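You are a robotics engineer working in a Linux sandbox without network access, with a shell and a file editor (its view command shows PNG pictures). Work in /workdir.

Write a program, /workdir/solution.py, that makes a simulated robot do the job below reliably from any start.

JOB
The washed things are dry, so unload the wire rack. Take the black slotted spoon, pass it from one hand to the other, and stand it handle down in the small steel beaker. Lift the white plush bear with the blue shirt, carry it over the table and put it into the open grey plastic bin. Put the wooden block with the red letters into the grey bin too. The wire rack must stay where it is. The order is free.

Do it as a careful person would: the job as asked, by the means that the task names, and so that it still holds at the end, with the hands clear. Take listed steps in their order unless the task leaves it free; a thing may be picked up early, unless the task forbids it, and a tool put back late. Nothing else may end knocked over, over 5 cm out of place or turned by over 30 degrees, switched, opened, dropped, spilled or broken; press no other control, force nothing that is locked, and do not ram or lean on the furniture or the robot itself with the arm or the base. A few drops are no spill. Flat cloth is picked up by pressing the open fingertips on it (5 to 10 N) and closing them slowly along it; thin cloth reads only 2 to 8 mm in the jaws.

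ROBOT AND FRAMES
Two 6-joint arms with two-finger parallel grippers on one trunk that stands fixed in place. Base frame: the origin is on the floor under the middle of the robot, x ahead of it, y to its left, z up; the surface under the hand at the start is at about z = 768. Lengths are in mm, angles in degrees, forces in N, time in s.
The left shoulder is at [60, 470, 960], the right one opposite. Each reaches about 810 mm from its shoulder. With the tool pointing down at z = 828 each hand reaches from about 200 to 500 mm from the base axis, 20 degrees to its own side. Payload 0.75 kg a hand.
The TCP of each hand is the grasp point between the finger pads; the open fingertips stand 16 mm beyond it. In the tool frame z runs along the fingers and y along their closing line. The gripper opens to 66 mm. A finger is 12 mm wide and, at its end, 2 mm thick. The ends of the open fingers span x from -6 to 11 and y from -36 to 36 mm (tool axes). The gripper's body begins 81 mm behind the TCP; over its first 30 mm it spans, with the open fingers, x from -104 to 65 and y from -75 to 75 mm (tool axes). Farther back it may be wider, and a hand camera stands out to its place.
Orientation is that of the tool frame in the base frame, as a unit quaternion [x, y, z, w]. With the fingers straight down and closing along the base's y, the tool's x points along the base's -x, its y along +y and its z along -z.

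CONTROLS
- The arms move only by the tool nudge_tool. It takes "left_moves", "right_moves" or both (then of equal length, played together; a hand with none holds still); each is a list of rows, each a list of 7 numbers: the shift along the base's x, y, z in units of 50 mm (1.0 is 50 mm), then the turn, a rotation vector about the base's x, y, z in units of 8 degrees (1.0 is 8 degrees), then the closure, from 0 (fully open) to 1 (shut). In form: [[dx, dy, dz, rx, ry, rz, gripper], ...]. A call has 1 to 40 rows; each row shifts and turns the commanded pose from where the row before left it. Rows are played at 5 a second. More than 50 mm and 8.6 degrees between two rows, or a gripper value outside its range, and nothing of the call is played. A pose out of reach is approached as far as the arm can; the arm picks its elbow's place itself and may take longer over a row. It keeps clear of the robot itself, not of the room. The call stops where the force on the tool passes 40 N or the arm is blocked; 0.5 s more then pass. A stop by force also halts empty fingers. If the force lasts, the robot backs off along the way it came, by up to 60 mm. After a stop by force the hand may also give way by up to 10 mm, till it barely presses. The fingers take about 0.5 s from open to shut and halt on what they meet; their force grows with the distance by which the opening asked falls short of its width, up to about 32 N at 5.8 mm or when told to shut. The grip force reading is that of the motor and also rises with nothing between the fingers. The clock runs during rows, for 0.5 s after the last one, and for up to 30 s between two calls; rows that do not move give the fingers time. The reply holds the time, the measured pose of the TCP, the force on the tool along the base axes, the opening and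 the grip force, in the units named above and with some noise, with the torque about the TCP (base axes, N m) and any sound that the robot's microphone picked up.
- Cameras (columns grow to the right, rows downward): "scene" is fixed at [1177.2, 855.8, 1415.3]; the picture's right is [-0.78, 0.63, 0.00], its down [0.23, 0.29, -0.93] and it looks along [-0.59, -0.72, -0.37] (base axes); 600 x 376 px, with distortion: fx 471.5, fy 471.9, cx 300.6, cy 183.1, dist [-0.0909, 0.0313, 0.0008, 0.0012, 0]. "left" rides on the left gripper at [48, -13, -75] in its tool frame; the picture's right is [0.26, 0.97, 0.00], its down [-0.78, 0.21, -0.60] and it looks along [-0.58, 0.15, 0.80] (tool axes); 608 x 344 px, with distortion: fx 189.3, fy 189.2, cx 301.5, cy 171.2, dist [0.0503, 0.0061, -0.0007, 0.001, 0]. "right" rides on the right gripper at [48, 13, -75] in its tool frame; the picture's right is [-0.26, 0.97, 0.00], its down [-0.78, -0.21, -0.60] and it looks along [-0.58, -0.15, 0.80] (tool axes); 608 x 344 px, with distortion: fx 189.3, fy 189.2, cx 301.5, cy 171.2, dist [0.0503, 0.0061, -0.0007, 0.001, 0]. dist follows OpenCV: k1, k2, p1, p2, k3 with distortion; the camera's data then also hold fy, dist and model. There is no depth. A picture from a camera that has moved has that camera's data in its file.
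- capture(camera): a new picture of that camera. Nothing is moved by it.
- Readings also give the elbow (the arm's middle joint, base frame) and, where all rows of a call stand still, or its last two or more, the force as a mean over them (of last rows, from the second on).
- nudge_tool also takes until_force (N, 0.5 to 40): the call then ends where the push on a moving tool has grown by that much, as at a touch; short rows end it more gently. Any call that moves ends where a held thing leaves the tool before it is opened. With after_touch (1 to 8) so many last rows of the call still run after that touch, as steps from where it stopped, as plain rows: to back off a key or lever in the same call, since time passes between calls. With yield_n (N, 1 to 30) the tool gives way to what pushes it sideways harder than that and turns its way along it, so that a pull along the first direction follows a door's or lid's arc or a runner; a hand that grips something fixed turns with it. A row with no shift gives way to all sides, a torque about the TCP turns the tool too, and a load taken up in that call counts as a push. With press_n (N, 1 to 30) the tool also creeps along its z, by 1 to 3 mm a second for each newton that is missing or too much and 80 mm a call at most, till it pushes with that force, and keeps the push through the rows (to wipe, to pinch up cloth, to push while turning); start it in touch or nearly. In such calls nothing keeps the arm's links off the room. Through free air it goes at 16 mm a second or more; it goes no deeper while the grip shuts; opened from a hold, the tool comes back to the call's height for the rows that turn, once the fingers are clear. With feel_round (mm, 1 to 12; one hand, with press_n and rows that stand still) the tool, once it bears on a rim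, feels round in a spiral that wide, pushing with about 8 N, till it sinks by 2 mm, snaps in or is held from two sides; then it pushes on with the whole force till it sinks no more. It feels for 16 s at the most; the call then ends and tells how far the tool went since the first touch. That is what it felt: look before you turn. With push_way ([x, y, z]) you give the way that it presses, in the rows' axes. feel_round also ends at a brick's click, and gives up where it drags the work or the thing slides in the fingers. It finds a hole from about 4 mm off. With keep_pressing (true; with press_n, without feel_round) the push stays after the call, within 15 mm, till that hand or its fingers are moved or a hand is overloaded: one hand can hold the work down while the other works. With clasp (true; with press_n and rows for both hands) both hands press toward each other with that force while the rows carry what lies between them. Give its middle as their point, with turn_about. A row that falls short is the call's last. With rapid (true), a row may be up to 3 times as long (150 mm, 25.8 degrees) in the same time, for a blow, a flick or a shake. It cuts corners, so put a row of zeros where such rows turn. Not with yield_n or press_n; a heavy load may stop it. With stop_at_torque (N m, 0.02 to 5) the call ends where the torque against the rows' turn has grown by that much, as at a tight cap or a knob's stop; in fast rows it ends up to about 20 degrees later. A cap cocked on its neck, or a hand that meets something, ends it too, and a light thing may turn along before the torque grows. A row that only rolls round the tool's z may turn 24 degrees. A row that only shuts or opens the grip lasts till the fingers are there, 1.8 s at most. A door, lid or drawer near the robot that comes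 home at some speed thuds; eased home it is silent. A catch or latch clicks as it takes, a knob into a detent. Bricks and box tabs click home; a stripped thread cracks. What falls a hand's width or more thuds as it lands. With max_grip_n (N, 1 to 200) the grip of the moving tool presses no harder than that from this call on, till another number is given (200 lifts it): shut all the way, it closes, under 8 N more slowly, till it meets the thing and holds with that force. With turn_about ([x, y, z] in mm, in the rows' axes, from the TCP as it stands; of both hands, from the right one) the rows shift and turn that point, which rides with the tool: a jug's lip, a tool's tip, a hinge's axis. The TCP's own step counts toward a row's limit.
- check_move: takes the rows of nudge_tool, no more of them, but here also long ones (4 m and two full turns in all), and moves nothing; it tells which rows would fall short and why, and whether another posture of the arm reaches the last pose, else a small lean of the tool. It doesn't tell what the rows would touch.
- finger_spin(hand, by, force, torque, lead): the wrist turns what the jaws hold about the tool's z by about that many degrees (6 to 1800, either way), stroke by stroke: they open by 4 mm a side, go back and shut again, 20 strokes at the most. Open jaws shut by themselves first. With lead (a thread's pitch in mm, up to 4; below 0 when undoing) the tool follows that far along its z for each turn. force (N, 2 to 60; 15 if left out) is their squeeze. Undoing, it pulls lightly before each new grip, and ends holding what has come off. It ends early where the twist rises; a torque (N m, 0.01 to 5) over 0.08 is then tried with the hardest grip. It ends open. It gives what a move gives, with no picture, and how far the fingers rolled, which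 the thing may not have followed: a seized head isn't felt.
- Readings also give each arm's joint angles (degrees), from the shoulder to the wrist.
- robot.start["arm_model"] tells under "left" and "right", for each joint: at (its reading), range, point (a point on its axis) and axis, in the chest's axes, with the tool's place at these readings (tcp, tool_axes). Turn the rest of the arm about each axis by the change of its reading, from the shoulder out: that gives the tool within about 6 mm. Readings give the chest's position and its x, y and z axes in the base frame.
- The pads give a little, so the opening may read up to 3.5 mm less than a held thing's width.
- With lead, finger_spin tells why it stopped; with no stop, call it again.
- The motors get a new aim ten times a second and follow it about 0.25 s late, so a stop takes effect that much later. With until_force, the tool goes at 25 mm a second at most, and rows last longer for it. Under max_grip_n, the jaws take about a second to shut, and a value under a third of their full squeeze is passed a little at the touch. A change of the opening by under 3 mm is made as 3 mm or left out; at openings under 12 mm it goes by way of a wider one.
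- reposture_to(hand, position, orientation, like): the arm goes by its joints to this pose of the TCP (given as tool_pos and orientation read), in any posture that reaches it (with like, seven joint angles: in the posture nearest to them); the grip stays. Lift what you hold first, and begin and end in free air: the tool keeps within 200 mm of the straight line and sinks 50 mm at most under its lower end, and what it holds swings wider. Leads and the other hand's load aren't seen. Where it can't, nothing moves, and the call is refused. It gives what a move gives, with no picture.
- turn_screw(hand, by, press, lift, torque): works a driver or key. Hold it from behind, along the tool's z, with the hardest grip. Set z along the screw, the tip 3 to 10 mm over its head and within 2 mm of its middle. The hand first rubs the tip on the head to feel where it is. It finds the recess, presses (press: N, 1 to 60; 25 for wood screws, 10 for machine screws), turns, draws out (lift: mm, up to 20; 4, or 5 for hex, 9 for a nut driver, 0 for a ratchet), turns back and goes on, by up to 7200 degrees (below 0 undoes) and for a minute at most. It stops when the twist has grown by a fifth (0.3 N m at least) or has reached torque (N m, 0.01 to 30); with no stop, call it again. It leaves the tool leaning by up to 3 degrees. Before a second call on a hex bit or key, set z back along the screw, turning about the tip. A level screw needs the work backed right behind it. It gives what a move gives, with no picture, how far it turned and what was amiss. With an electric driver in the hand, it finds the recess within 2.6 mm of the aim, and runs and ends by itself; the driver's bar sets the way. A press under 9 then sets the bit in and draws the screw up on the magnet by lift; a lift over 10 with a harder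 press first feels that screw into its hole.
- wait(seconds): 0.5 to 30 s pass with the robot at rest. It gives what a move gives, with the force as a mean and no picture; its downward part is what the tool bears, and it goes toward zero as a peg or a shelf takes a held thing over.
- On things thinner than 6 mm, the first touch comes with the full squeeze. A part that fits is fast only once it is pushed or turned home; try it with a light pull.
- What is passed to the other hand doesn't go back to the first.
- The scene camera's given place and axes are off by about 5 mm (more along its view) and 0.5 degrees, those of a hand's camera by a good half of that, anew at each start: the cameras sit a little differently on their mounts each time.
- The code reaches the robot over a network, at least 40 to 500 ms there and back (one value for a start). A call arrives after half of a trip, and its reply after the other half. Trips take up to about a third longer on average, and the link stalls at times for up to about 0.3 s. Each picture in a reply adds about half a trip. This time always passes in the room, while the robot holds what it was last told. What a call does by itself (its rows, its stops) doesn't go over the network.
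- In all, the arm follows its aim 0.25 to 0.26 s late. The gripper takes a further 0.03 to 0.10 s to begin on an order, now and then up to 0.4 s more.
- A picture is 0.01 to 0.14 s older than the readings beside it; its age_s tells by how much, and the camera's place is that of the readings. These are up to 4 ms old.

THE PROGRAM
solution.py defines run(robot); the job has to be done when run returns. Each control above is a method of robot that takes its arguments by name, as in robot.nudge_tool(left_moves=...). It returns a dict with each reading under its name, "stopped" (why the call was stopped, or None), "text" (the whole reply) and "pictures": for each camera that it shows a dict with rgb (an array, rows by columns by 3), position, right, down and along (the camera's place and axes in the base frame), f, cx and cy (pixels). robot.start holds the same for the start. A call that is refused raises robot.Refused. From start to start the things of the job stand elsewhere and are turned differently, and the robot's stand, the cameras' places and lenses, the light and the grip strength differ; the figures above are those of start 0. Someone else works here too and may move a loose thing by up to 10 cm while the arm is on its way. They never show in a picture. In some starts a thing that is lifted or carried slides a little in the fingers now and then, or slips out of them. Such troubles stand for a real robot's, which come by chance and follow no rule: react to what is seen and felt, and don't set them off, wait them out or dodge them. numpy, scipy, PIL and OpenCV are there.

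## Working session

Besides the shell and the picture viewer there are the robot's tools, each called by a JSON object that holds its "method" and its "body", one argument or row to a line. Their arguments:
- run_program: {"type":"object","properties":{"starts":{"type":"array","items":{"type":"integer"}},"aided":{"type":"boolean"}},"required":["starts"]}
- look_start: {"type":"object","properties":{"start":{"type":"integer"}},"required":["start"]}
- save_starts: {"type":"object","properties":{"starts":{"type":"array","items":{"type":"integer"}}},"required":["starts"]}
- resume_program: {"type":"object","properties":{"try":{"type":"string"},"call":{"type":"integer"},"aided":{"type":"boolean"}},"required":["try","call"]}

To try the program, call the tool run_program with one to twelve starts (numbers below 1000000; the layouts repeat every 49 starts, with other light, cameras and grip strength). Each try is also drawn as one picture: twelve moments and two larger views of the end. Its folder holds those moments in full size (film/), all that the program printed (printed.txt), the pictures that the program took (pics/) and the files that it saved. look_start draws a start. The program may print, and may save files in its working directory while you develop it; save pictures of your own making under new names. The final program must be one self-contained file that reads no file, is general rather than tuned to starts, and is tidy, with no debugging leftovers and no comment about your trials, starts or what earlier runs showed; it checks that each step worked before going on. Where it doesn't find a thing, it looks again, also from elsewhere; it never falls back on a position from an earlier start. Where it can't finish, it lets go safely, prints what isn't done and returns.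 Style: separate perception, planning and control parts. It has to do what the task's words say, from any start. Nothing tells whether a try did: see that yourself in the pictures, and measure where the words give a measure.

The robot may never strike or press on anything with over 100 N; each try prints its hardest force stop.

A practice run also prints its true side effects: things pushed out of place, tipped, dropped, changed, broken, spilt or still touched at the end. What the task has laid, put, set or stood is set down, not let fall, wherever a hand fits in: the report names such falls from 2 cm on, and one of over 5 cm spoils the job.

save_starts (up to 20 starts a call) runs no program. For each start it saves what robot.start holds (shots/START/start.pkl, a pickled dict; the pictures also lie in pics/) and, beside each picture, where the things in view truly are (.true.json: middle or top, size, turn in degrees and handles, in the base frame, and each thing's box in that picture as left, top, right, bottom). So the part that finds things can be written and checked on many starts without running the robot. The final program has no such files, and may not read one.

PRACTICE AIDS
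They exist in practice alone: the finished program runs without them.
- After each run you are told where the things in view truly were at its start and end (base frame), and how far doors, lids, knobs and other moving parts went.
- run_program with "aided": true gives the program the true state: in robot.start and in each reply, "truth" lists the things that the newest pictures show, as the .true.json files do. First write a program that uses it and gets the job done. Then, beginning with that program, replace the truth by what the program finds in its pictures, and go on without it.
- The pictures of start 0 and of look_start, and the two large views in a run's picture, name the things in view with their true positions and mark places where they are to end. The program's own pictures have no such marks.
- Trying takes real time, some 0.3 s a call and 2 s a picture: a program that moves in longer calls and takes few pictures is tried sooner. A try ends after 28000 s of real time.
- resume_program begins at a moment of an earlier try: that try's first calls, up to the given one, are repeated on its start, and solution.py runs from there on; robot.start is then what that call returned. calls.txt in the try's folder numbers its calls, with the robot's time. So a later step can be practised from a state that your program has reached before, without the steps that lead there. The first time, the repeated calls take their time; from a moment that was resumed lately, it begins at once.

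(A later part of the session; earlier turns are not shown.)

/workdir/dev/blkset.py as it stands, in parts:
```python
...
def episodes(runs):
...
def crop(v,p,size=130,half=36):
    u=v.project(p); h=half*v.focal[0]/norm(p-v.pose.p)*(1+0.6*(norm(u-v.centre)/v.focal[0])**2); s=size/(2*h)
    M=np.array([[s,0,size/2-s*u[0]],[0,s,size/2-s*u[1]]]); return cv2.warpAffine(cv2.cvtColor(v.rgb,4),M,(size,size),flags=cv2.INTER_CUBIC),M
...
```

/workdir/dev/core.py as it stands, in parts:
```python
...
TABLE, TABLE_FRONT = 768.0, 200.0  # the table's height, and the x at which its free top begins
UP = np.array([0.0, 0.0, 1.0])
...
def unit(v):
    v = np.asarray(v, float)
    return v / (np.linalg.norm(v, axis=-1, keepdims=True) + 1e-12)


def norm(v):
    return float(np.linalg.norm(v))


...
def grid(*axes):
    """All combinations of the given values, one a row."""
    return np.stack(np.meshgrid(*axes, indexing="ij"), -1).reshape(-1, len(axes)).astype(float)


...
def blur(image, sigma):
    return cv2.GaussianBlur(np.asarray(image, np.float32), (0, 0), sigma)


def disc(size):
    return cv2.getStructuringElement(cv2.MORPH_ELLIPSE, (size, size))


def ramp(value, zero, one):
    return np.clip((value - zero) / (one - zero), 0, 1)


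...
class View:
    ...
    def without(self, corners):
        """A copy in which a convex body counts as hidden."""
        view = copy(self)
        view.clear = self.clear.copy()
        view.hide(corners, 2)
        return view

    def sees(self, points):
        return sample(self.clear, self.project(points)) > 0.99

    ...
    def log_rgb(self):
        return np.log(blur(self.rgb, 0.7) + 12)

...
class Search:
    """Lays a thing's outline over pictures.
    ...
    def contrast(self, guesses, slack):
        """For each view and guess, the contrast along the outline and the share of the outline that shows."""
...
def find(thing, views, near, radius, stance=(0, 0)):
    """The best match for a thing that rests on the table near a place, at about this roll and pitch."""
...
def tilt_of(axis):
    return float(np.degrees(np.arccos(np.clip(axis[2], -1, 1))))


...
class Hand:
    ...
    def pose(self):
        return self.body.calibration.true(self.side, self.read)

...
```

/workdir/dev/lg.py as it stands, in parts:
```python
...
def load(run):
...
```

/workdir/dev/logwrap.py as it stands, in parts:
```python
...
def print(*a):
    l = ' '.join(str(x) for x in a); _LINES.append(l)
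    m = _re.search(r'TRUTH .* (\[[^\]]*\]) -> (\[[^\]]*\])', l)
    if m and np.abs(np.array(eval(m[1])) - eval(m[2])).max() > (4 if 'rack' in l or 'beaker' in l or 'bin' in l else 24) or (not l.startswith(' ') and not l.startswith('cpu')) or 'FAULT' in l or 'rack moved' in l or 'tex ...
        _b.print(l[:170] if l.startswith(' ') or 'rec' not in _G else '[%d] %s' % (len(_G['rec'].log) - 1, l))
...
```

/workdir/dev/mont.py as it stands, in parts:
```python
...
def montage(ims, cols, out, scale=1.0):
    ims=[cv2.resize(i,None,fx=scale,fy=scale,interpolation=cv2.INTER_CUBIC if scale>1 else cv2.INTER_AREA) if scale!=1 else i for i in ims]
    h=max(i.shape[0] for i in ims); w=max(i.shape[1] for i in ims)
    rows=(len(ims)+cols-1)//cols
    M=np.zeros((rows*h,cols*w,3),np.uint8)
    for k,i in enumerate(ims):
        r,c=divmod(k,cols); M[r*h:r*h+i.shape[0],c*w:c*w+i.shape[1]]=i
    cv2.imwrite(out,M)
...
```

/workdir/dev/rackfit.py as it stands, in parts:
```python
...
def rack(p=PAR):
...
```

View /workdir/view/a.png

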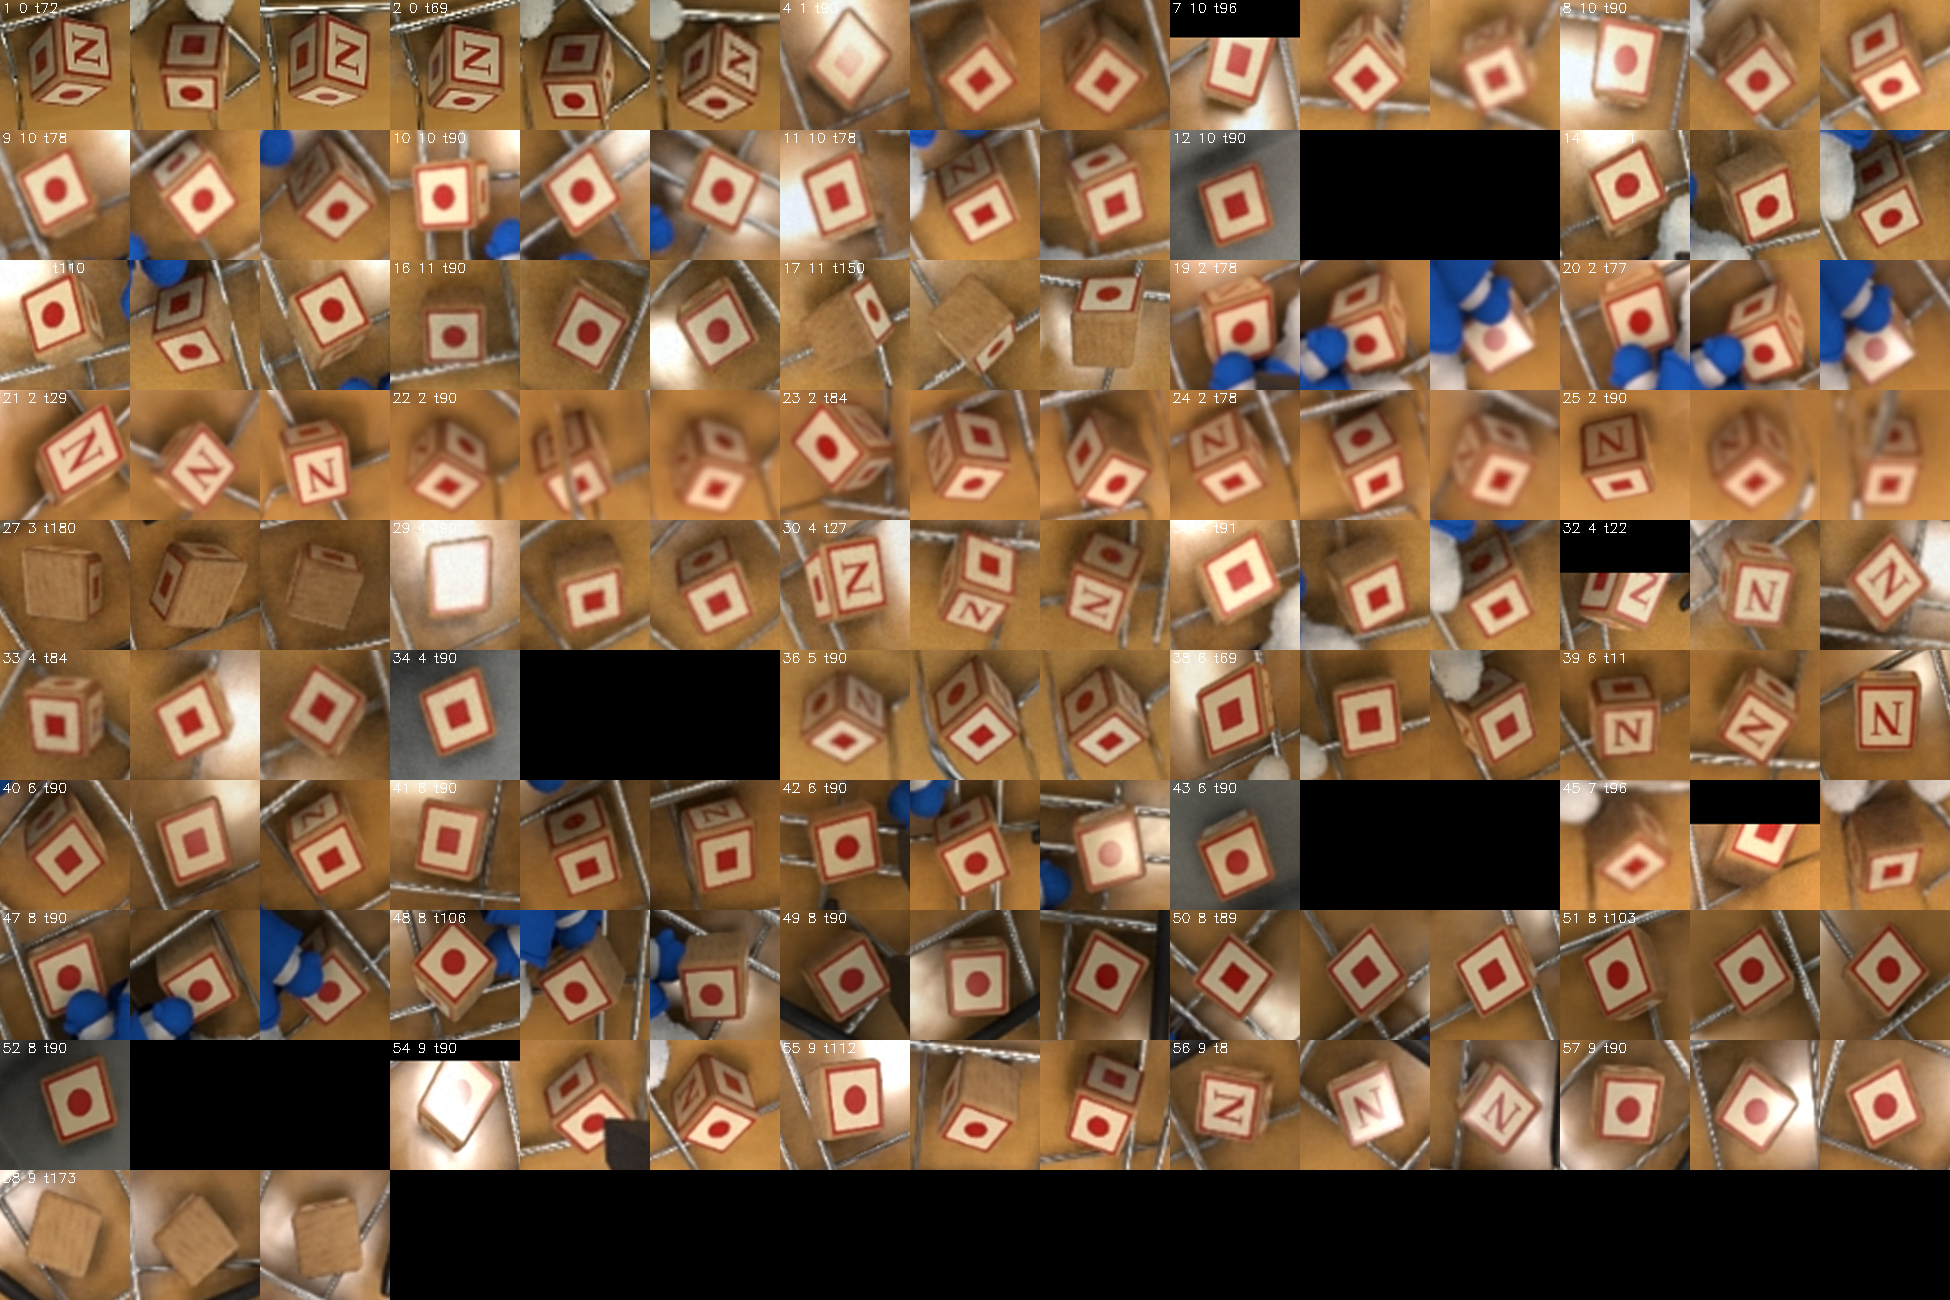

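```bash
cd /workdir; cat > /tmp/h.py <<'E'
import sys; sys.path.insert(0,'/workdir/dev')
from blkset import *
runs=sorted(r.split('/')[-1] for r in glob.glob('/workdir/runs/037_*')); E=episodes(runs); pickle.dump([{**e} for e in E],open('/tmp/eps.pkl','wb'))
ims=[]
for k in (17,27,45,58):
    e=E[k]; vs=[v for v in e['views'] if v.sees(e['p'][None])[0]]
    for v in vs[:9:2][:4]:
        r,g,b=np.moveaxis(v.log_rgb,-1,0); wood=(b-r<-.65)&(v.clear>0); m=np.median(v.log_rgb[wood],0)
        k_=(m[0]-m[1])/(m[1]-m[2])
        h=(r-g)-k_*(g-b)
        print(k,v.n,(m[0]-m[1]).round(2),(m[1]-m[2]).round(2),round(float(k_),2))
        c,M=crop(v,e['p'],220,90)
        hh=cv2.warpAffine(np.clip(h*1000+80,0,255).astype(np.uint8),M,(220,220))
        ims.append(np.hstack([c,cv2.cvtColor(hh,8)]))
montage(ims,4,'/workdir/view/a.png')
E
python /tmp/h.py
```

```text
17 120 0.29 0.61 0.46
17 124 0.29 0.63 0.46
17 128 0.29 0.61 0.47
17 132 0.29 0.59 0.48
27 35 0.33 0.62 0.53
27 41 0.32 0.64 0.5
27 45 0.33 0.64 0.52
27 50 0.33 0.65 0.51
45 30 0.34 0.62 0.54
45 35 0.34 0.63 0.54
45 39 0.33 0.63 0.53
45 43 0.34 0.63 0.54
58 126 0.31 0.57 0.55
58 130 0.31 0.57 0.55
58 134 0.31 0.55 0.57
58 138 0.31 0.57 0.55
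```

View /workdir/view/a.png

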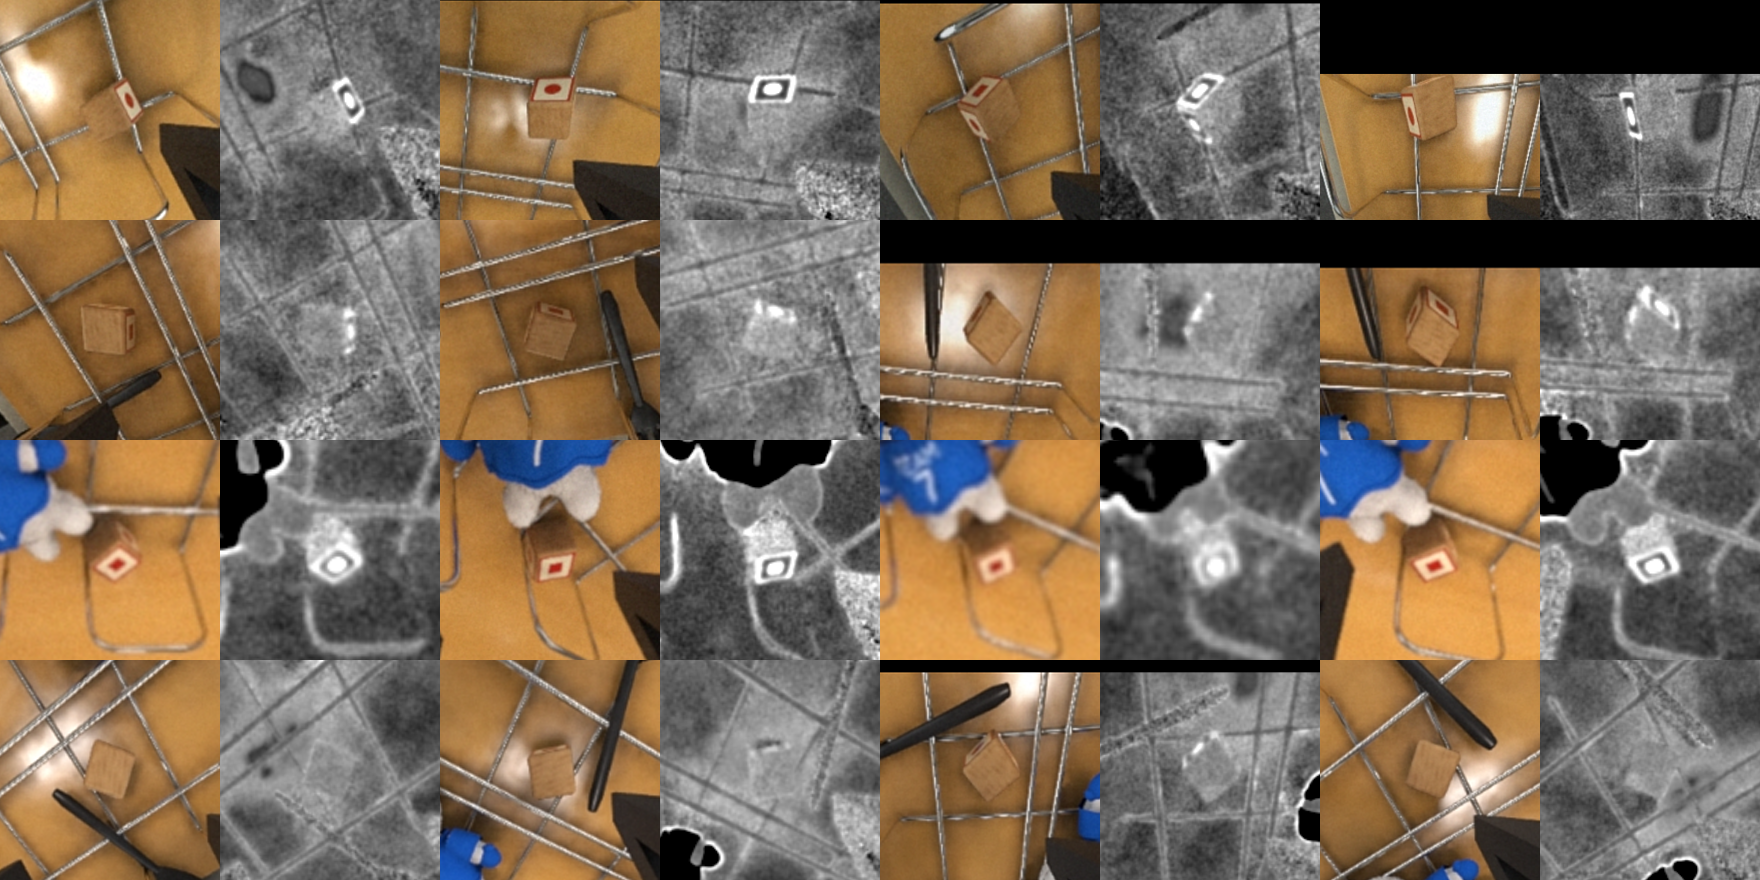

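```bash
cd /workdir; cat > /tmp/h.py <<'E'
import sys; sys.path.insert(0,'/workdir/dev')
from blkset import *
E=pickle.load(open('/tmp/eps.pkl','rb'))
def bare(v,k=9):
    c=np.log(blur(cv2.medianBlur(v.rgb,k),1.0)+12)
    g=np.hypot(cv2.Sobel(c,cv2.CV_32F,1,0),cv2.Sobel(c,cv2.CV_32F,0,1)).max(-1)/8
    return ramp(g,0.035,0.012)*ramp(c[...,2]-c[...,0],-0.35,-0.55)
ims=[]
for k in (17,27,45,58):
    e=E[k]; vs=[v for v in e['views'] if v.sees(e['p'][None])[0]]
    for v in vs[:9:2][:4]:
        c,M=crop(v,e['p'],220,90)
        hh=cv2.warpAffine((bare(v)*255).astype(np.uint8),M,(220,220))
        ims.append(np.hstack([c,cv2.cvtColor(hh,8)]))
montage(ims,4,'/workdir/view/a.png')
E
python /tmp/h.py
```

```text
(no output)
```

View /workdir/view/a.png

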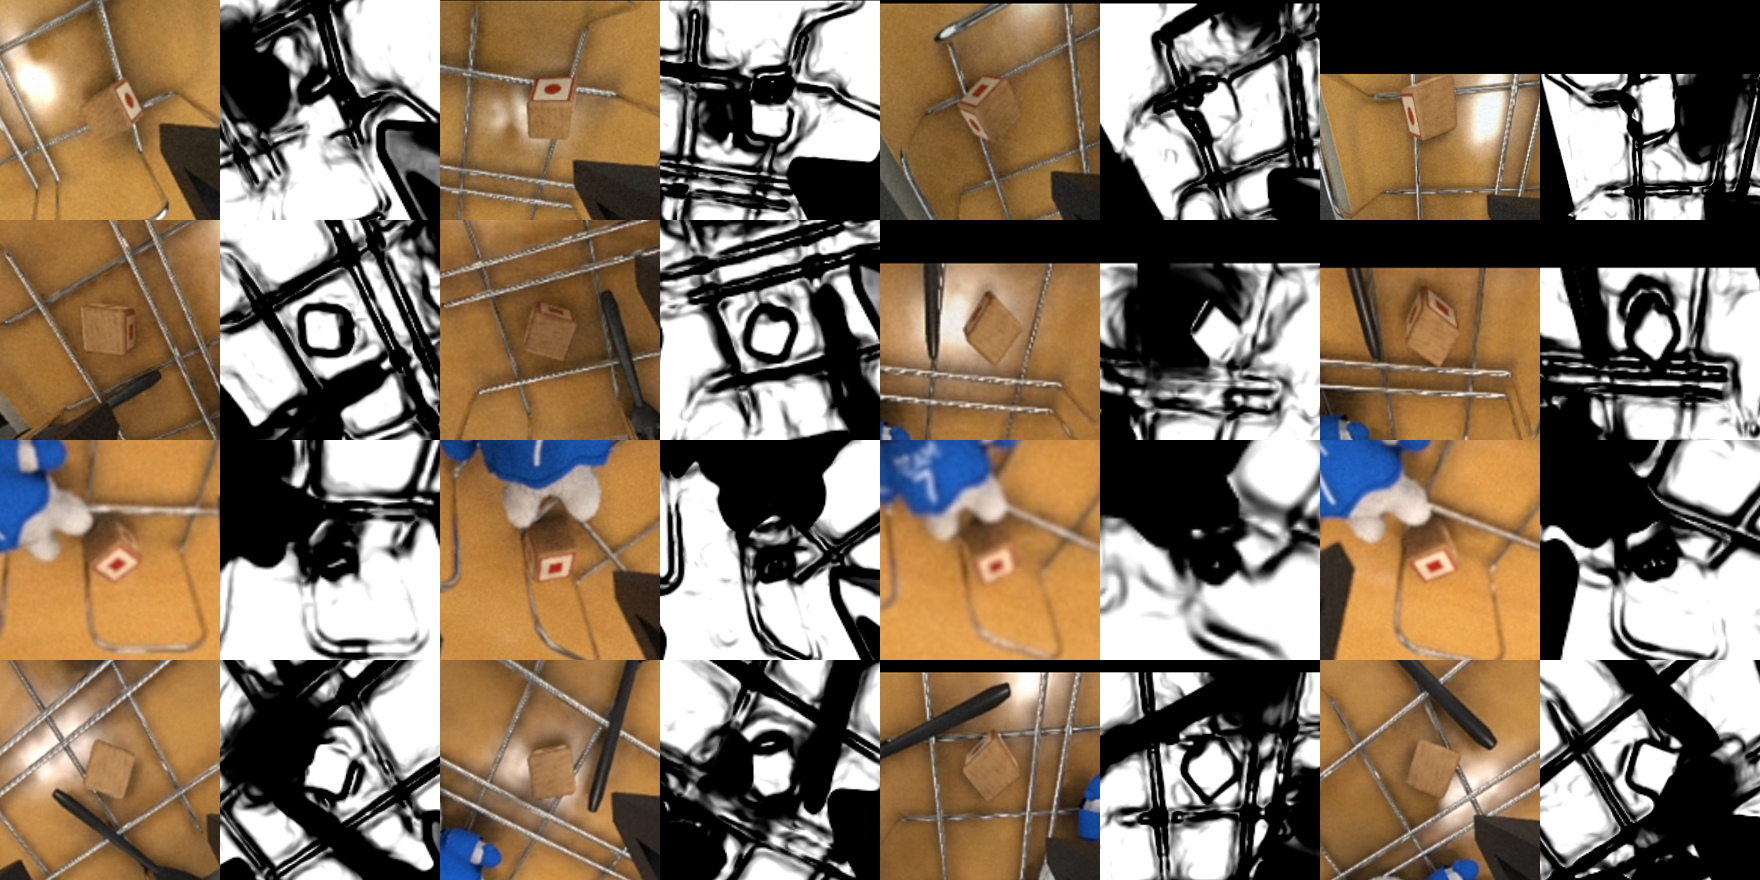

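```bash
cd /workdir; cat > /tmp/h.py <<'E'
import sys; sys.path.insert(0,'/workdir/dev')
from blkset import *
E=pickle.load(open('/tmp/eps.pkl','rb'))
def bare(v,k=9):
    c=blur(v.log_rgb,0.8)
    g=np.hypot(cv2.Sobel(c,cv2.CV_32F,1,0),cv2.Sobel(c,cv2.CV_32F,0,1)).max(-1)/8
    wire=cv2.dilate(ramp(v.wiry,0.15,0.3),disc(9))
    return np.maximum(ramp(g,0.04,0.015)*ramp(c[...,2]-c[...,0],-0.35,-0.55),wire)
ims=[]
for k in (17,27,45,58):
    e=E[k]; vs=[v for v in e['views'] if v.sees(e['p'][None])[0]]
    for v in vs[:9:2][:4]:
        c,M=crop(v,e['p'],220,90)
        hh=cv2.warpAffine((bare(v)*255).astype(np.uint8),M,(220,220))
        ims.append(np.hstack([c,cv2.cvtColor(hh,8)]))
montage(ims,4,'/workdir/view/a.png')
E
python /tmp/h.py
```

```text
(no output)
```

View /workdir/view/a.png

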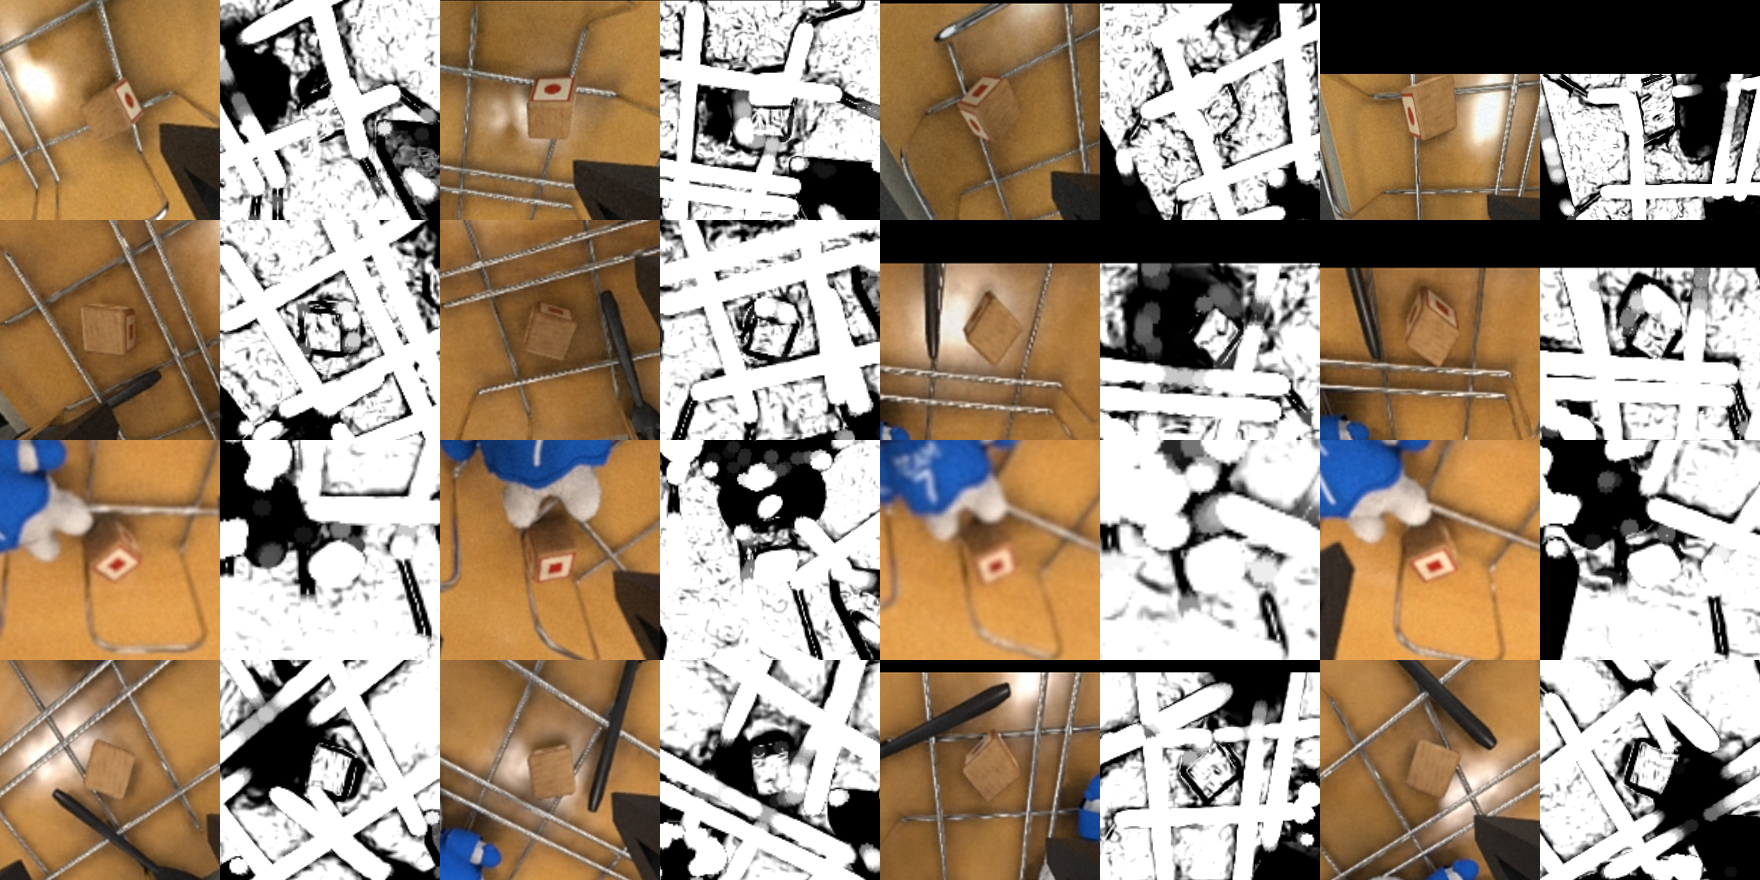

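```bash
cd /workdir; cat > dev/t_fall.py <<'E'
import sys; sys.path.insert(0,'/workdir/dev')
from blkset import *
import core
E=pickle.load(open('/tmp/eps.pkl','rb'))
class B2(Block):
    mode=1
    def probes(self, eye, slack):
        probes = []
        for R in self.faces:
            frame, band, sign = ((half * self.square + 17 * UP) @ R.T for half in (14.5, 10.8, 2.0))
            facing = np.maximum(unit(eye - 17 * R[:, 2]) @ R[:, 2] - 0.2, 0)
            if self.mode==0: w=5.5*facing; probes += [("red", frame, band, w), ("pale", band, frame, w)]
            if self.mode==1: w=5.5*facing; probes += [("red", frame, band, w), ("pale", band, frame, w), ("pink", sign, band, w)]
            if self.mode==2: w=5.5*facing; probes += [("pink", frame, band, w), ("pale", band, frame, w), ("pink", sign, band, w)]
            if self.mode==3: w=5.5*facing; probes += [("red", frame, band, w), ("pale", band, frame, w), ("pink", sign, band, w), ("pale", band, sign, w)]
        return probes
def obl(v,p): return tilt_of(unit(v.pose.p-p))
if __name__=='__main__':
    th=B2(); np.set_printoptions(precision=2)
    for k in (17,27,58,45):
        e=E[k]; vs=[v for v in e['views'] if v.sees(e['p']+grid(*[[-17,17]]*3)).all() and v.side=='right'][:22]
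        print('episode',k,e['tilt'])
        for v in vs:
            out=[]
            for m in range(4):
                th.mode=m; f=find(th,[v],e['p'],8,(180,0) if e['tilt']>140 else (0,0)); 
                tot,sh=Search(th,[(v,f.pose)]).contrast(np.zeros((1,6)),1.5)[:,0,0]
                out.append('%.2f/%.2f=%.2f e%2.0f'%(tot,sh,tot/max(sh,.01),norm((f.pose.p-e['p'])[:2])))
            print('  %3d obl %2.0f d %3.0f'%(v.n,obl(v,e['p']),norm(v.pose.p-e['p'])),' | '.join(out))
E
python dev/t_fall.py
```

```text
episode 17 150
  120 obl 19 d 252 0.03/0.14=0.23 e11 | 0.03/0.15=0.20 e11 | 0.03/0.16=0.20 e12 | 0.03/0.16=0.18 e13
  122 obl  7 d 246 0.00/0.00=0.00 e 2 | 0.00/0.00=0.00 e 2 | 0.00/0.00=0.00 e 2 | 0.00/0.00=0.00 e 2
  124 obl 14 d 248 0.00/0.00=0.00 e 3 | 0.00/0.00=0.00 e 3 | 0.00/0.00=0.00 e 3 | 0.00/0.00=0.00 e 3
  126 obl  2 d 258 0.00/0.00=0.00 e 2 | 0.00/0.00=0.00 e 2 | 0.00/0.00=0.00 e 2 | 0.00/0.00=0.00 e 2
  128 obl 12 d 258 0.00/0.00=0.00 e 6 | 0.05/0.13=0.41 e 6 | 0.06/0.15=0.42 e 7 | 0.09/0.16=0.57 e 4
  130 obl 46 d 253 0.19/0.55=0.35 e 9 | 0.28/0.72=0.39 e10 | 0.35/0.75=0.46 e 9 | 0.38/0.74=0.51 e10
  135 obl 14 d 222 0.00/0.00=0.00 e 7 | 0.05/0.12=0.45 e10 | 0.05/0.12=0.41 e12 | 0.07/0.13=0.51 e10
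  138 obl 16 d 356 0.08/0.20=0.39 e 7 | 0.19/0.31=0.61 e 4 | 0.22/0.32=0.68 e 4 | 0.22/0.32=0.69 e 4
  141 obl 16 d 227 0.05/0.14=0.37 e 9 | 0.18/0.29=0.62 e 5 | 0.22/0.30=0.71 e 5 | 0.22/0.30=0.72 e 5
  144 obl 39 d 448 0.09/0.47=0.20 e 5 | 0.27/0.58=0.46 e10 | 0.29/0.59=0.49 e10 | 0.35/0.59=0.59 e10
  147 obl 42 d 395 0.20/0.65=0.30 e 6 | 0.34/0.72=0.48 e10 | 0.35/0.71=0.50 e10 | 0.40/0.72=0.56 e10
  150 obl  4 d 399 0.00/0.00=0.00 e 6 | 0.00/0.00=0.00 e 6 | 0.00/0.00=0.00 e 6 | 0.00/0.00=0.00 e 6
  153 obl 30 d 402 0.10/0.35=0.27 e16 | 0.18/0.40=0.46 e16 | 0.18/0.41=0.45 e16 | 0.23/0.41=0.56 e15
  156 obl 15 d 264 0.03/0.12=0.28 e11 | 0.07/0.14=0.48 e 9 | 0.08/0.15=0.52 e 9 | 0.09/0.16=0.56 e 9
  158 obl  2 d 260 0.00/0.00=0.00 e 2 | 0.00/0.00=0.00 e 2 | 0.00/0.00=0.00 e 2 | 0.00/0.00=0.00 e 2
  160 obl 12 d 259 0.00/0.00=0.00 e 2 | 0.00/0.00=0.00 e 3 | 0.00/0.00=0.00 e 3 | 0.10/0.16=0.64 e 1
  162 obl  1 d 242 0.00/0.00=0.00 e 2 | 0.00/0.00=0.00 e 2 | 0.00/0.00=0.00 e 2 | 0.00/0.00=0.00 e 2
  164 obl 28 d 245 0.05/0.26=0.20 e 9 | 0.06/0.26=0.24 e 9 | 0.05/0.24=0.23 e 9 | 0.06/0.25=0.26 e 7
  166 obl 27 d 394 0.05/0.27=0.19 e11 | 0.15/0.35=0.43 e17 | 0.13/0.35=0.39 e16 | 0.17/0.34=0.50 e16
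  171 obl 24 d 412 0.04/0.24=0.17 e12 | 0.14/0.32=0.43 e16 | 0.12/0.29=0.40 e15 | 0.15/0.32=0.48 e15
  174 obl 29 d 397 0.09/0.36=0.26 e 7 | 0.24/0.46=0.51 e 9 | 0.27/0.48=0.55 e 9 | 0.31/0.48=0.63 e 8
  177 obl 16 d 221 0.09/0.20=0.44 e 8 | 0.19/0.30=0.62 e 4 | 0.22/0.31=0.70 e 4 | 0.22/0.31=0.71 e 4
episode 27 180
   35 obl 20 d 276 0.03/0.19=0.16 e 8 | 0.03/0.12=0.27 e 1 | 0.03/0.12=0.26 e 1 | 0.04/0.13=0.30 e 1
   39 obl 31 d 286 0.12/0.29=0.41 e 1 | 0.16/0.31=0.51 e 1 | 0.15/0.30=0.50 e 1 | 0.17/0.32=0.52 e 2
   41 obl 21 d 260 0.05/0.14=0.31 e 1 | 0.07/0.17=0.38 e 1 | 0.06/0.17=0.35 e 1 | 0.07/0.17=0.43 e 1
   43 obl 29 d 424 0.06/0.34=0.17 e11 | 0.09/0.35=0.26 e 1 | 0.08/0.33=0.23 e 2 | 0.09/0.34=0.27 e 1
   45 obl 16 d 388 0.01/0.10=0.07 e14 | 0.02/0.10=0.16 e 8 | 0.01/0.09=0.15 e 7 | 0.02/0.11=0.20 e 8
   47 obl 21 d 262 0.04/0.13=0.31 e 1 | 0.06/0.15=0.38 e 1 | 0.05/0.15=0.36 e 1 | 0.06/0.15=0.41 e 1
   50 obl 27 d 344 0.07/0.23=0.33 e 3 | 0.13/0.32=0.40 e 4 | 0.13/0.33=0.38 e 5 | 0.14/0.35=0.40 e 9
   53 obl 14 d 429 0.01/0.08=0.13 e 6 | 0.01/0.07=0.13 e 5 | 0.01/0.07=0.12 e 5 | 0.01/0.08=0.15 e 5
   56 obl 40 d 408 0.12/0.54=0.21 e 3 | 0.23/0.60=0.38 e 3 | 0.20/0.57=0.36 e 3 | 0.25/0.60=0.41 e 3
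   65 obl 29 d 428 0.06/0.36=0.17 e12 | 0.08/0.33=0.23 e 1 | 0.07/0.33=0.20 e 1 | 0.09/0.36=0.25 e14
   68 obl 20 d 487 0.03/0.20=0.13 e13 | 0.02/0.16=0.14 e 1 | 0.02/0.16=0.12 e 1 | 0.02/0.18=0.13 e 5
   73 obl 19 d 293 0.03/0.11=0.27 e 0 | 0.04/0.13=0.30 e 0 | 0.03/0.12=0.28 e 0 | 0.04/0.13=0.33 e 0
   76 obl 20 d 275 0.03/0.17=0.20 e 5 | 0.04/0.15=0.29 e 1 | 0.04/0.14=0.27 e 1 | 0.05/0.15=0.33 e 1
   78 obl 34 d 306 0.17/0.33=0.49 e 1 | 0.21/0.36=0.58 e 1 | 0.20/0.36=0.55 e 1 | 0.22/0.36=0.60 e 1
   80 obl 29 d 422 0.05/0.34=0.16 e11 | 0.09/0.36=0.25 e11 | 0.09/0.36=0.24 e11 | 0.10/0.37=0.28 e13
   82 obl 16 d 386 0.01/0.07=0.13 e 5 | 0.02/0.10=0.16 e 8 | 0.02/0.11=0.16 e 8 | 0.02/0.11=0.21 e 8
   84 obl 20 d 261 0.04/0.12=0.34 e 1 | 0.05/0.14=0.37 e 1 | 0.05/0.14=0.36 e 1 | 0.06/0.14=0.41 e 1
   87 obl 27 d 344 0.08/0.33=0.24 e12 | 0.12/0.28=0.42 e 2 | 0.13/0.35=0.37 e 6 | 0.14/0.35=0.39 e 9
   90 obl 14 d 426 0.01/0.08=0.15 e 6 | 0.01/0.07=0.13 e 4 | 0.01/0.07=0.11 e 5 | 0.02/0.09=0.18 e 4
   93 obl 40 d 412 0.12/0.55=0.23 e 3 | 0.24/0.59=0.41 e 2 | 0.22/0.58=0.37 e 2 | 0.26/0.60=0.44 e 2
  102 obl 20 d 401 0.05/0.23=0.21 e14 | 0.04/0.18=0.23 e 1 | 0.04/0.17=0.21 e 1 | 0.04/0.17=0.22 e 1
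  105 obl 42 d 417 0.18/0.57=0.31 e 1 | 0.29/0.62=0.47 e 1 | 0.25/0.62=0.41 e 1 | 0.30/0.61=0.48 e 1
episode 58 173
  126 obl  2 d 261 0.00/0.00=0.00 e 9 | 0.00/0.00=0.00 e 9 | 0.00/0.00=0.00 e 9 | 0.00/0.00=0.00 e 9
  128 obl 13 d 278 0.00/0.00=0.00 e 3 | 0.00/0.00=0.00 e 3 | 0.00/0.00=0.00 e 3 | 0.00/0.00=0.00 e 3
  130 obl 13 d 264 0.00/0.00=0.00 e 6 | 0.00/0.00=0.00 e 6 | 0.00/0.00=0.00 e 6 | 0.00/0.00=0.00 e 6
  132 obl  3 d 270 0.00/0.00=0.00 e 7 | 0.00/0.00=0.00 e 7 | 0.00/0.00=0.00 e 7 | 0.00/0.00=0.00 e 7
  134 obl 10 d 256 0.00/0.00=0.00 e 9 | 0.00/0.00=0.00 e 9 | 0.00/0.00=0.00 e 9 | 0.00/0.00=0.00 e 9
  136 obl 27 d 329 0.10/0.24=0.41 e 3 | 0.15/0.27=0.55 e 3 | 0.14/0.26=0.56 e 3 | 0.16/0.27=0.60 e 3
  138 obl  4 d 242 0.00/0.00=0.00 e 3 | 0.00/0.00=0.00 e 3 | 0.00/0.00=0.00 e 3 | 0.00/0.00=0.00 e 3
  141 obl 10 d 238 0.00/0.00=0.00 e 9 | 0.00/0.00=0.00 e 9 | 0.00/0.00=0.00 e 9 | 0.00/0.00=0.00 e 9
  144 obl 34 d 444 0.05/0.43=0.12 e 8 | 0.10/0.36=0.27 e 2 | 0.09/0.37=0.24 e 3 | 0.11/0.44=0.26 e 7
  147 obl 11 d 233 0.00/0.00=0.00 e 2 | 0.00/0.00=0.00 e 2 | 0.00/0.00=0.00 e 2 | 0.00/0.00=0.00 e 2
  150 obl 39 d 385 0.19/0.51=0.38 e 2 | 0.29/0.56=0.51 e 2 | 0.27/0.54=0.51 e 2 | 0.31/0.55=0.56 e 2
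  156 obl 28 d 409 0.04/0.33=0.12 e12 | 0.06/0.33=0.19 e 8 | 0.06/0.32=0.18 e 9 | 0.07/0.34=0.22 e 8
  159 obl  2 d 413 0.00/0.00=0.00 e 1 | 0.00/0.00=0.00 e 1 | 0.00/0.00=0.00 e 1 | 0.00/0.00=0.00 e 1
  162 obl  4 d 279 0.00/0.00=0.00 e 3 | 0.00/0.00=0.00 e 3 | 0.00/0.00=0.00 e 3 | 0.00/0.00=0.00 e 3
  164 obl 12 d 278 0.00/0.00=0.00 e 2 | 0.00/0.00=0.00 e 2 | 0.00/0.00=0.00 e 2 | 0.00/0.00=0.00 e 2
  166 obl 14 d 281 0.01/0.07=0.13 e11 | 0.00/0.05=0.09 e11 | 0.00/0.05=0.09 e11 | 0.01/0.07=0.17 e11
  168 obl  2 d 258 0.00/0.00=0.00 e 5 | 0.00/0.00=0.00 e 5 | 0.00/0.00=0.00 e 5 | 0.00/0.00=0.00 e 5
  170 obl 41 d 277 0.18/0.40=0.45 e 3 | 0.23/0.44=0.53 e 2 | 0.23/0.47=0.49 e 3 | 0.23/0.42=0.55 e 2
  172 obl  1 d 405 0.00/0.00=0.00 e 6 | 0.00/0.00=0.00 e 6 | 0.00/0.00=0.00 e 6 | 0.00/0.00=0.00 e 6
  174 obl  4 d 236 0.00/0.00=0.00 e 7 | 0.00/0.00=0.00 e 7 | 0.00/0.00=0.00 e 7 | 0.00/0.00=0.00 e 7
  177 obl 10 d 234 0.00/0.00=0.00 e 6 | 0.00/0.00=0.00 e 6 | 0.00/0.00=0.00 e 6 | 0.00/0.00=0.00 e 6
  180 obl 15 d 419 0.01/0.09=0.10 e10 | 0.01/0.08=0.06 e10 | 0.01/0.08=0.07 e10 | 0.02/0.11=0.14 e12
episode 45 96
   30 obl 43 d 327 0.28/1.03=0.27 e 5 | 0.36/1.04=0.35 e 6 | 0.35/1.05=0.33 e 7 | 0.42/1.04=0.41 e 6
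   35 obl 42 d 247 0.30/1.00=0.29 e 7 | 0.35/1.01=0.35 e 8 | 0.35/1.00=0.35 e 8 | 0.40/1.00=0.39 e 9
   37 obl 41 d 401 0.24/1.02=0.24 e 7 | 0.35/1.02=0.34 e 8 | 0.31/1.04=0.30 e 7 | 0.40/1.03=0.39 e 8
   39 obl 40 d 496 0.20/1.04=0.19 e 5 | 0.32/1.04=0.31 e 8 | 0.29/1.03=0.28 e 9 | 0.39/1.04=0.38 e 8
   41 obl 62 d 347 0.24/1.07=0.22 e 9 | 0.22/1.09=0.20 e11 | 0.22/1.09=0.20 e11 | 0.26/1.01=0.26 e11
   43 obl 42 d 291 0.29/1.00=0.29 e 6 | 0.37/0.99=0.37 e 7 | 0.35/0.98=0.36 e 7 | 0.42/0.98=0.43 e 7
   46 obl 41 d 332 0.25/1.03=0.24 e 6 | 0.36/1.01=0.35 e 8 | 0.33/1.01=0.33 e 8 | 0.42/1.01=0.41 e 9
   49 obl 40 d 468 0.21/1.03=0.21 e 6 | 0.33/1.02=0.32 e 8 | 0.30/1.03=0.29 e 8 | 0.39/1.03=0.37 e 8
   52 obl 37 d 465 0.29/0.98=0.30 e 6 | 0.40/0.98=0.41 e 6 | 0.38/0.99=0.38 e 7 | 0.46/0.98=0.47 e 7
   55 obl 35 d 487 0.33/1.02=0.32 e 6 | 0.43/1.02=0.42 e 6 | 0.42/1.03=0.41 e 6 | 0.50/1.02=0.49 e 6
   58 obl 41 d 428 0.31/1.02=0.30 e 5 | 0.42/1.03=0.41 e 5 | 0.40/1.03=0.39 e 6 | 0.50/1.03=0.48 e 6
   64 obl 49 d 584 0.17/1.12=0.15 e 5 | 0.28/1.10=0.26 e 7 | 0.25/1.11=0.23 e 6 | 0.31/1.11=0.28 e 7
   67 obl 42 d 332 0.28/1.03=0.27 e 5 | 0.37/1.03=0.36 e 6 | 0.36/1.05=0.34 e 6 | 0.43/1.03=0.42 e 6
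   71 obl 40 d 263 0.31/1.00=0.31 e 8 | 0.37/1.00=0.37 e 8 | 0.38/1.01=0.38 e 8 | 0.42/1.00=0.42 e 9
   73 obl 41 d 400 0.25/1.03=0.24 e 6 | 0.34/1.01=0.33 e 8 | 0.31/1.00=0.31 e 7 | 0.40/1.01=0.39 e 9
   75 obl 40 d 496 0.21/1.05=0.20 e 5 | 0.33/1.04=0.32 e 7 | 0.30/1.04=0.29 e 7 | 0.39/1.04=0.37 e 8
   77 obl 62 d 347 0.22/0.99=0.22 e11 | 0.21/1.09=0.20 e12 | 0.21/1.09=0.20 e12 | 0.26/1.01=0.26 e 7
   79 obl 42 d 290 0.28/0.99=0.28 e 5 | 0.35/0.98=0.36 e 6 | 0.33/0.99=0.34 e 6 | 0.42/0.97=0.43 e 7
   82 obl 42 d 331 0.26/1.01=0.26 e 7 | 0.38/1.01=0.37 e 8 | 0.37/1.01=0.37 e 8 | 0.43/1.01=0.43 e 8
   85 obl 38 d 451 0.21/1.03=0.21 e 6 | 0.34/1.03=0.33 e 7 | 0.31/1.04=0.30 e 7 | 0.42/1.03=0.40 e 8
   88 obl 39 d 471 0.30/1.01=0.30 e 6 | 0.40/1.01=0.39 e 6 | 0.38/1.02=0.38 e 6 | 0.46/1.00=0.46 e 6
   94 obl 55 d 633 0.14/1.15=0.12 e 5 | 0.15/1.18=0.12 e 8 | 0.12/1.18=0.10 e 9 | 0.15/1.03=0.14 e16
```

```bash
cd /workdir; cat > /tmp/fp.py <<'E'
import sys; sys.path.insert(0,'/workdir/dev')
from t_fall import *
th=B2(); th.mode=int(sys.argv[1]); np.set_printoptions(precision=2); rng=np.random.default_rng(0)
runs=[r.split('/')[-1] for r in sorted(glob.glob('/workdir/runs/02[34]_*'))][:24]
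T=[];F=[];F3=[]; worst=[]
for run in runs:
    try: eps=episodes([run])
    except Exception as x: continue
    for e in eps:
        vs=[v for v in e['views'] if v.sees(e['p']+grid(*[[-17,17]]*3)).all() and norm(v.pose.p-e['p'])<450]
        for v in vs[:8]:
            f=find(th,[v],e['p']+rng.uniform(-40,40,3),130); T.append([norm(v.pose.p-e['p']),obl(v,e['p']),f.contrast,norm((f.pose.p-e['p'])[:2]),e['p'][2]-TABLE])
        vs=e['views']; hid=[v.without(e['p']+grid(*[[-24,24]]*3)) for v in vs]
        for v in hid[::3]:
            f=find(th,[v],v.rack.p,220); F.append(f.contrast); worst.append((f.contrast,v,f.pose))
        for i in range(0,len(hid)-2,5):
            f=find(th,hid[i:i+3],hid[i].rack.p,180); F3.append(f.second)
T=np.array(T)
for lo,hi in ((0,170),(170,260),(260,350),(350,450)):
    s=T[(T[:,0]>lo)&(T[:,0]<=hi)]; ok=s[:,3]<10
    print('d',lo,hi,len(s),'wrong',(~ok).sum(),'c',np.percentile(s[ok,2],[0,5,25,50,95]),'err',np.percentile(s[ok,3],[50,95]))
print('false single',len(F),np.percentile(F,[50,90,99,100]),'false second',len(F3),np.percentile(F3,[50,90,99,100]))
worst.sort(key=lambda w:-w[0]); ims=[]
for c,v,p in worst[:16]:
    im,M=crop(v,p.p,200,60); cv2.putText(im,'%.2f'%c,(2,14),0,.5,(0,255,255)); ims.append(im)
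montage(ims,8,'/workdir/view/fp%d.png'%th.mode)
E
(python /tmp/fp.py 0 > /tmp/o0 2>&1 & python /tmp/fp.py 3 > /tmp/o3 2>&1; wait); cat /tmp/o0 /tmp/o3; python -c "
import cv2,numpy as np
cv2.imwrite('view/a.png',np.vstack([cv2.imread('view/fp0.png'),cv2.imread('view/fp3.png')]))"
```

```text
Shell command timed out.
Tool interaction exceeded 880.0 seconds.
```

View /workdir/view/a.png

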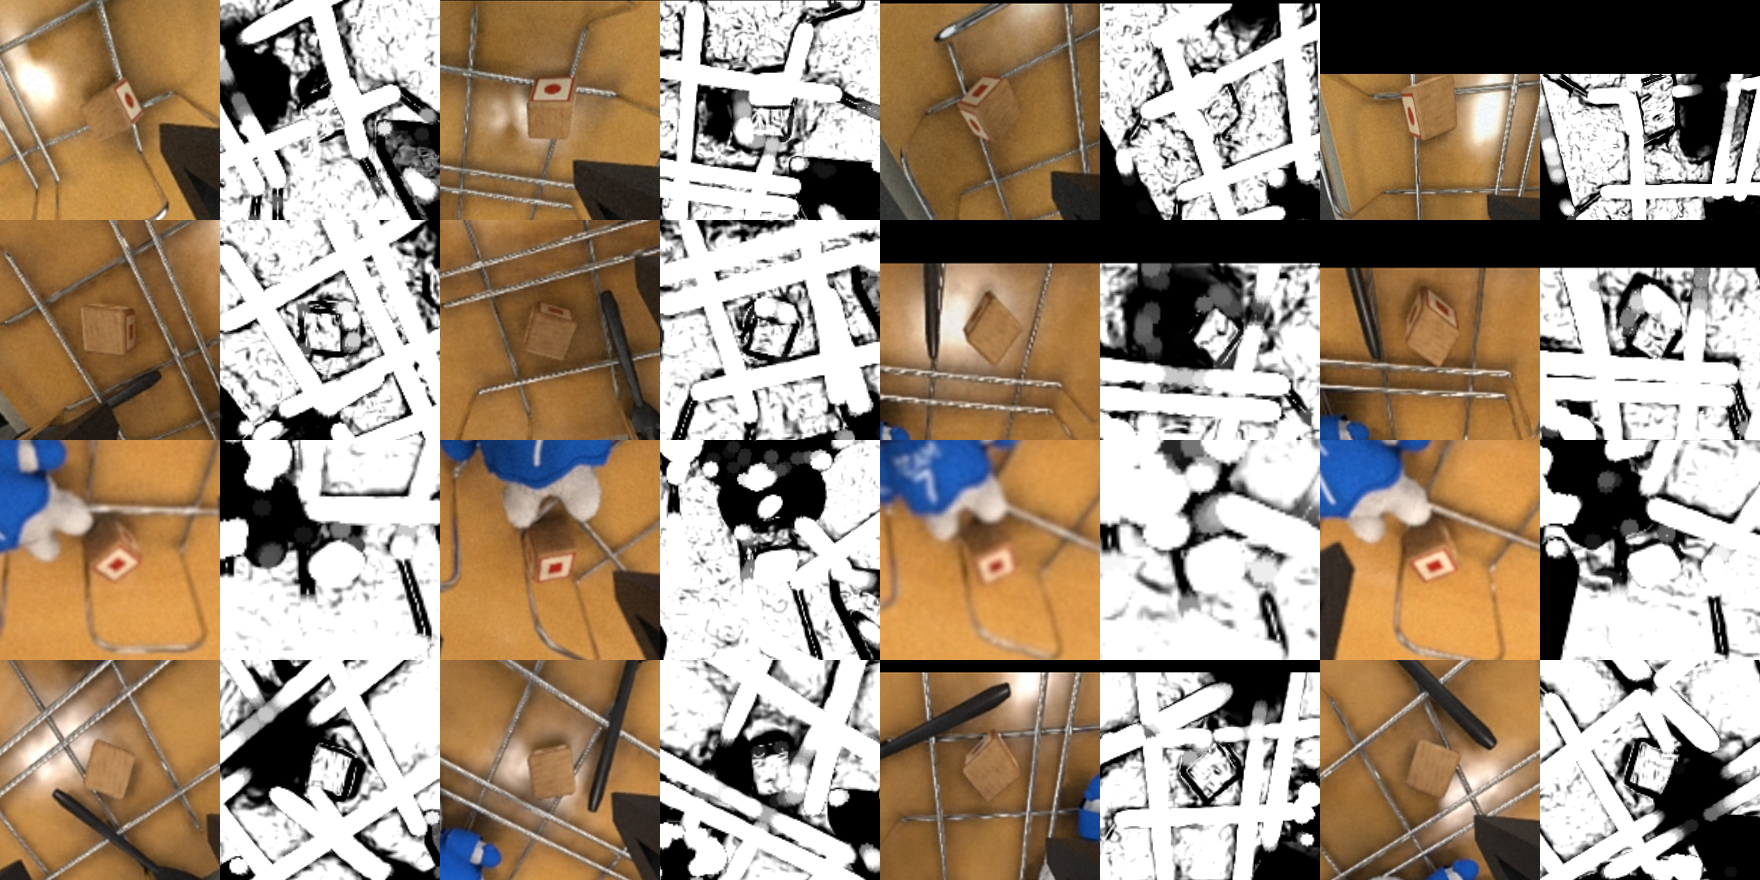

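```bash

```

```text
(no output)
```

```bash
cd /workdir; pkill -f fp.py; free -m; cat /tmp/o0 /tmp/o3; ls -la /tmp/eps.pkl; df -h /workdir /tmp | cat
```

```text
               total        used        free      shared  buff/cache   available
Mem:            3987         298        3763          13          99        3688
Swap:              0           0           0
-rw-r--r-- 1 agent agent 679847288 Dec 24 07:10 /tmp/eps.pkl
Filesystem      Size  Used Avail Use% Mounted on
/dev/vda        252G  8.4G   73G  11% /
/dev/vda        252G  8.4G   73G  11% /
```

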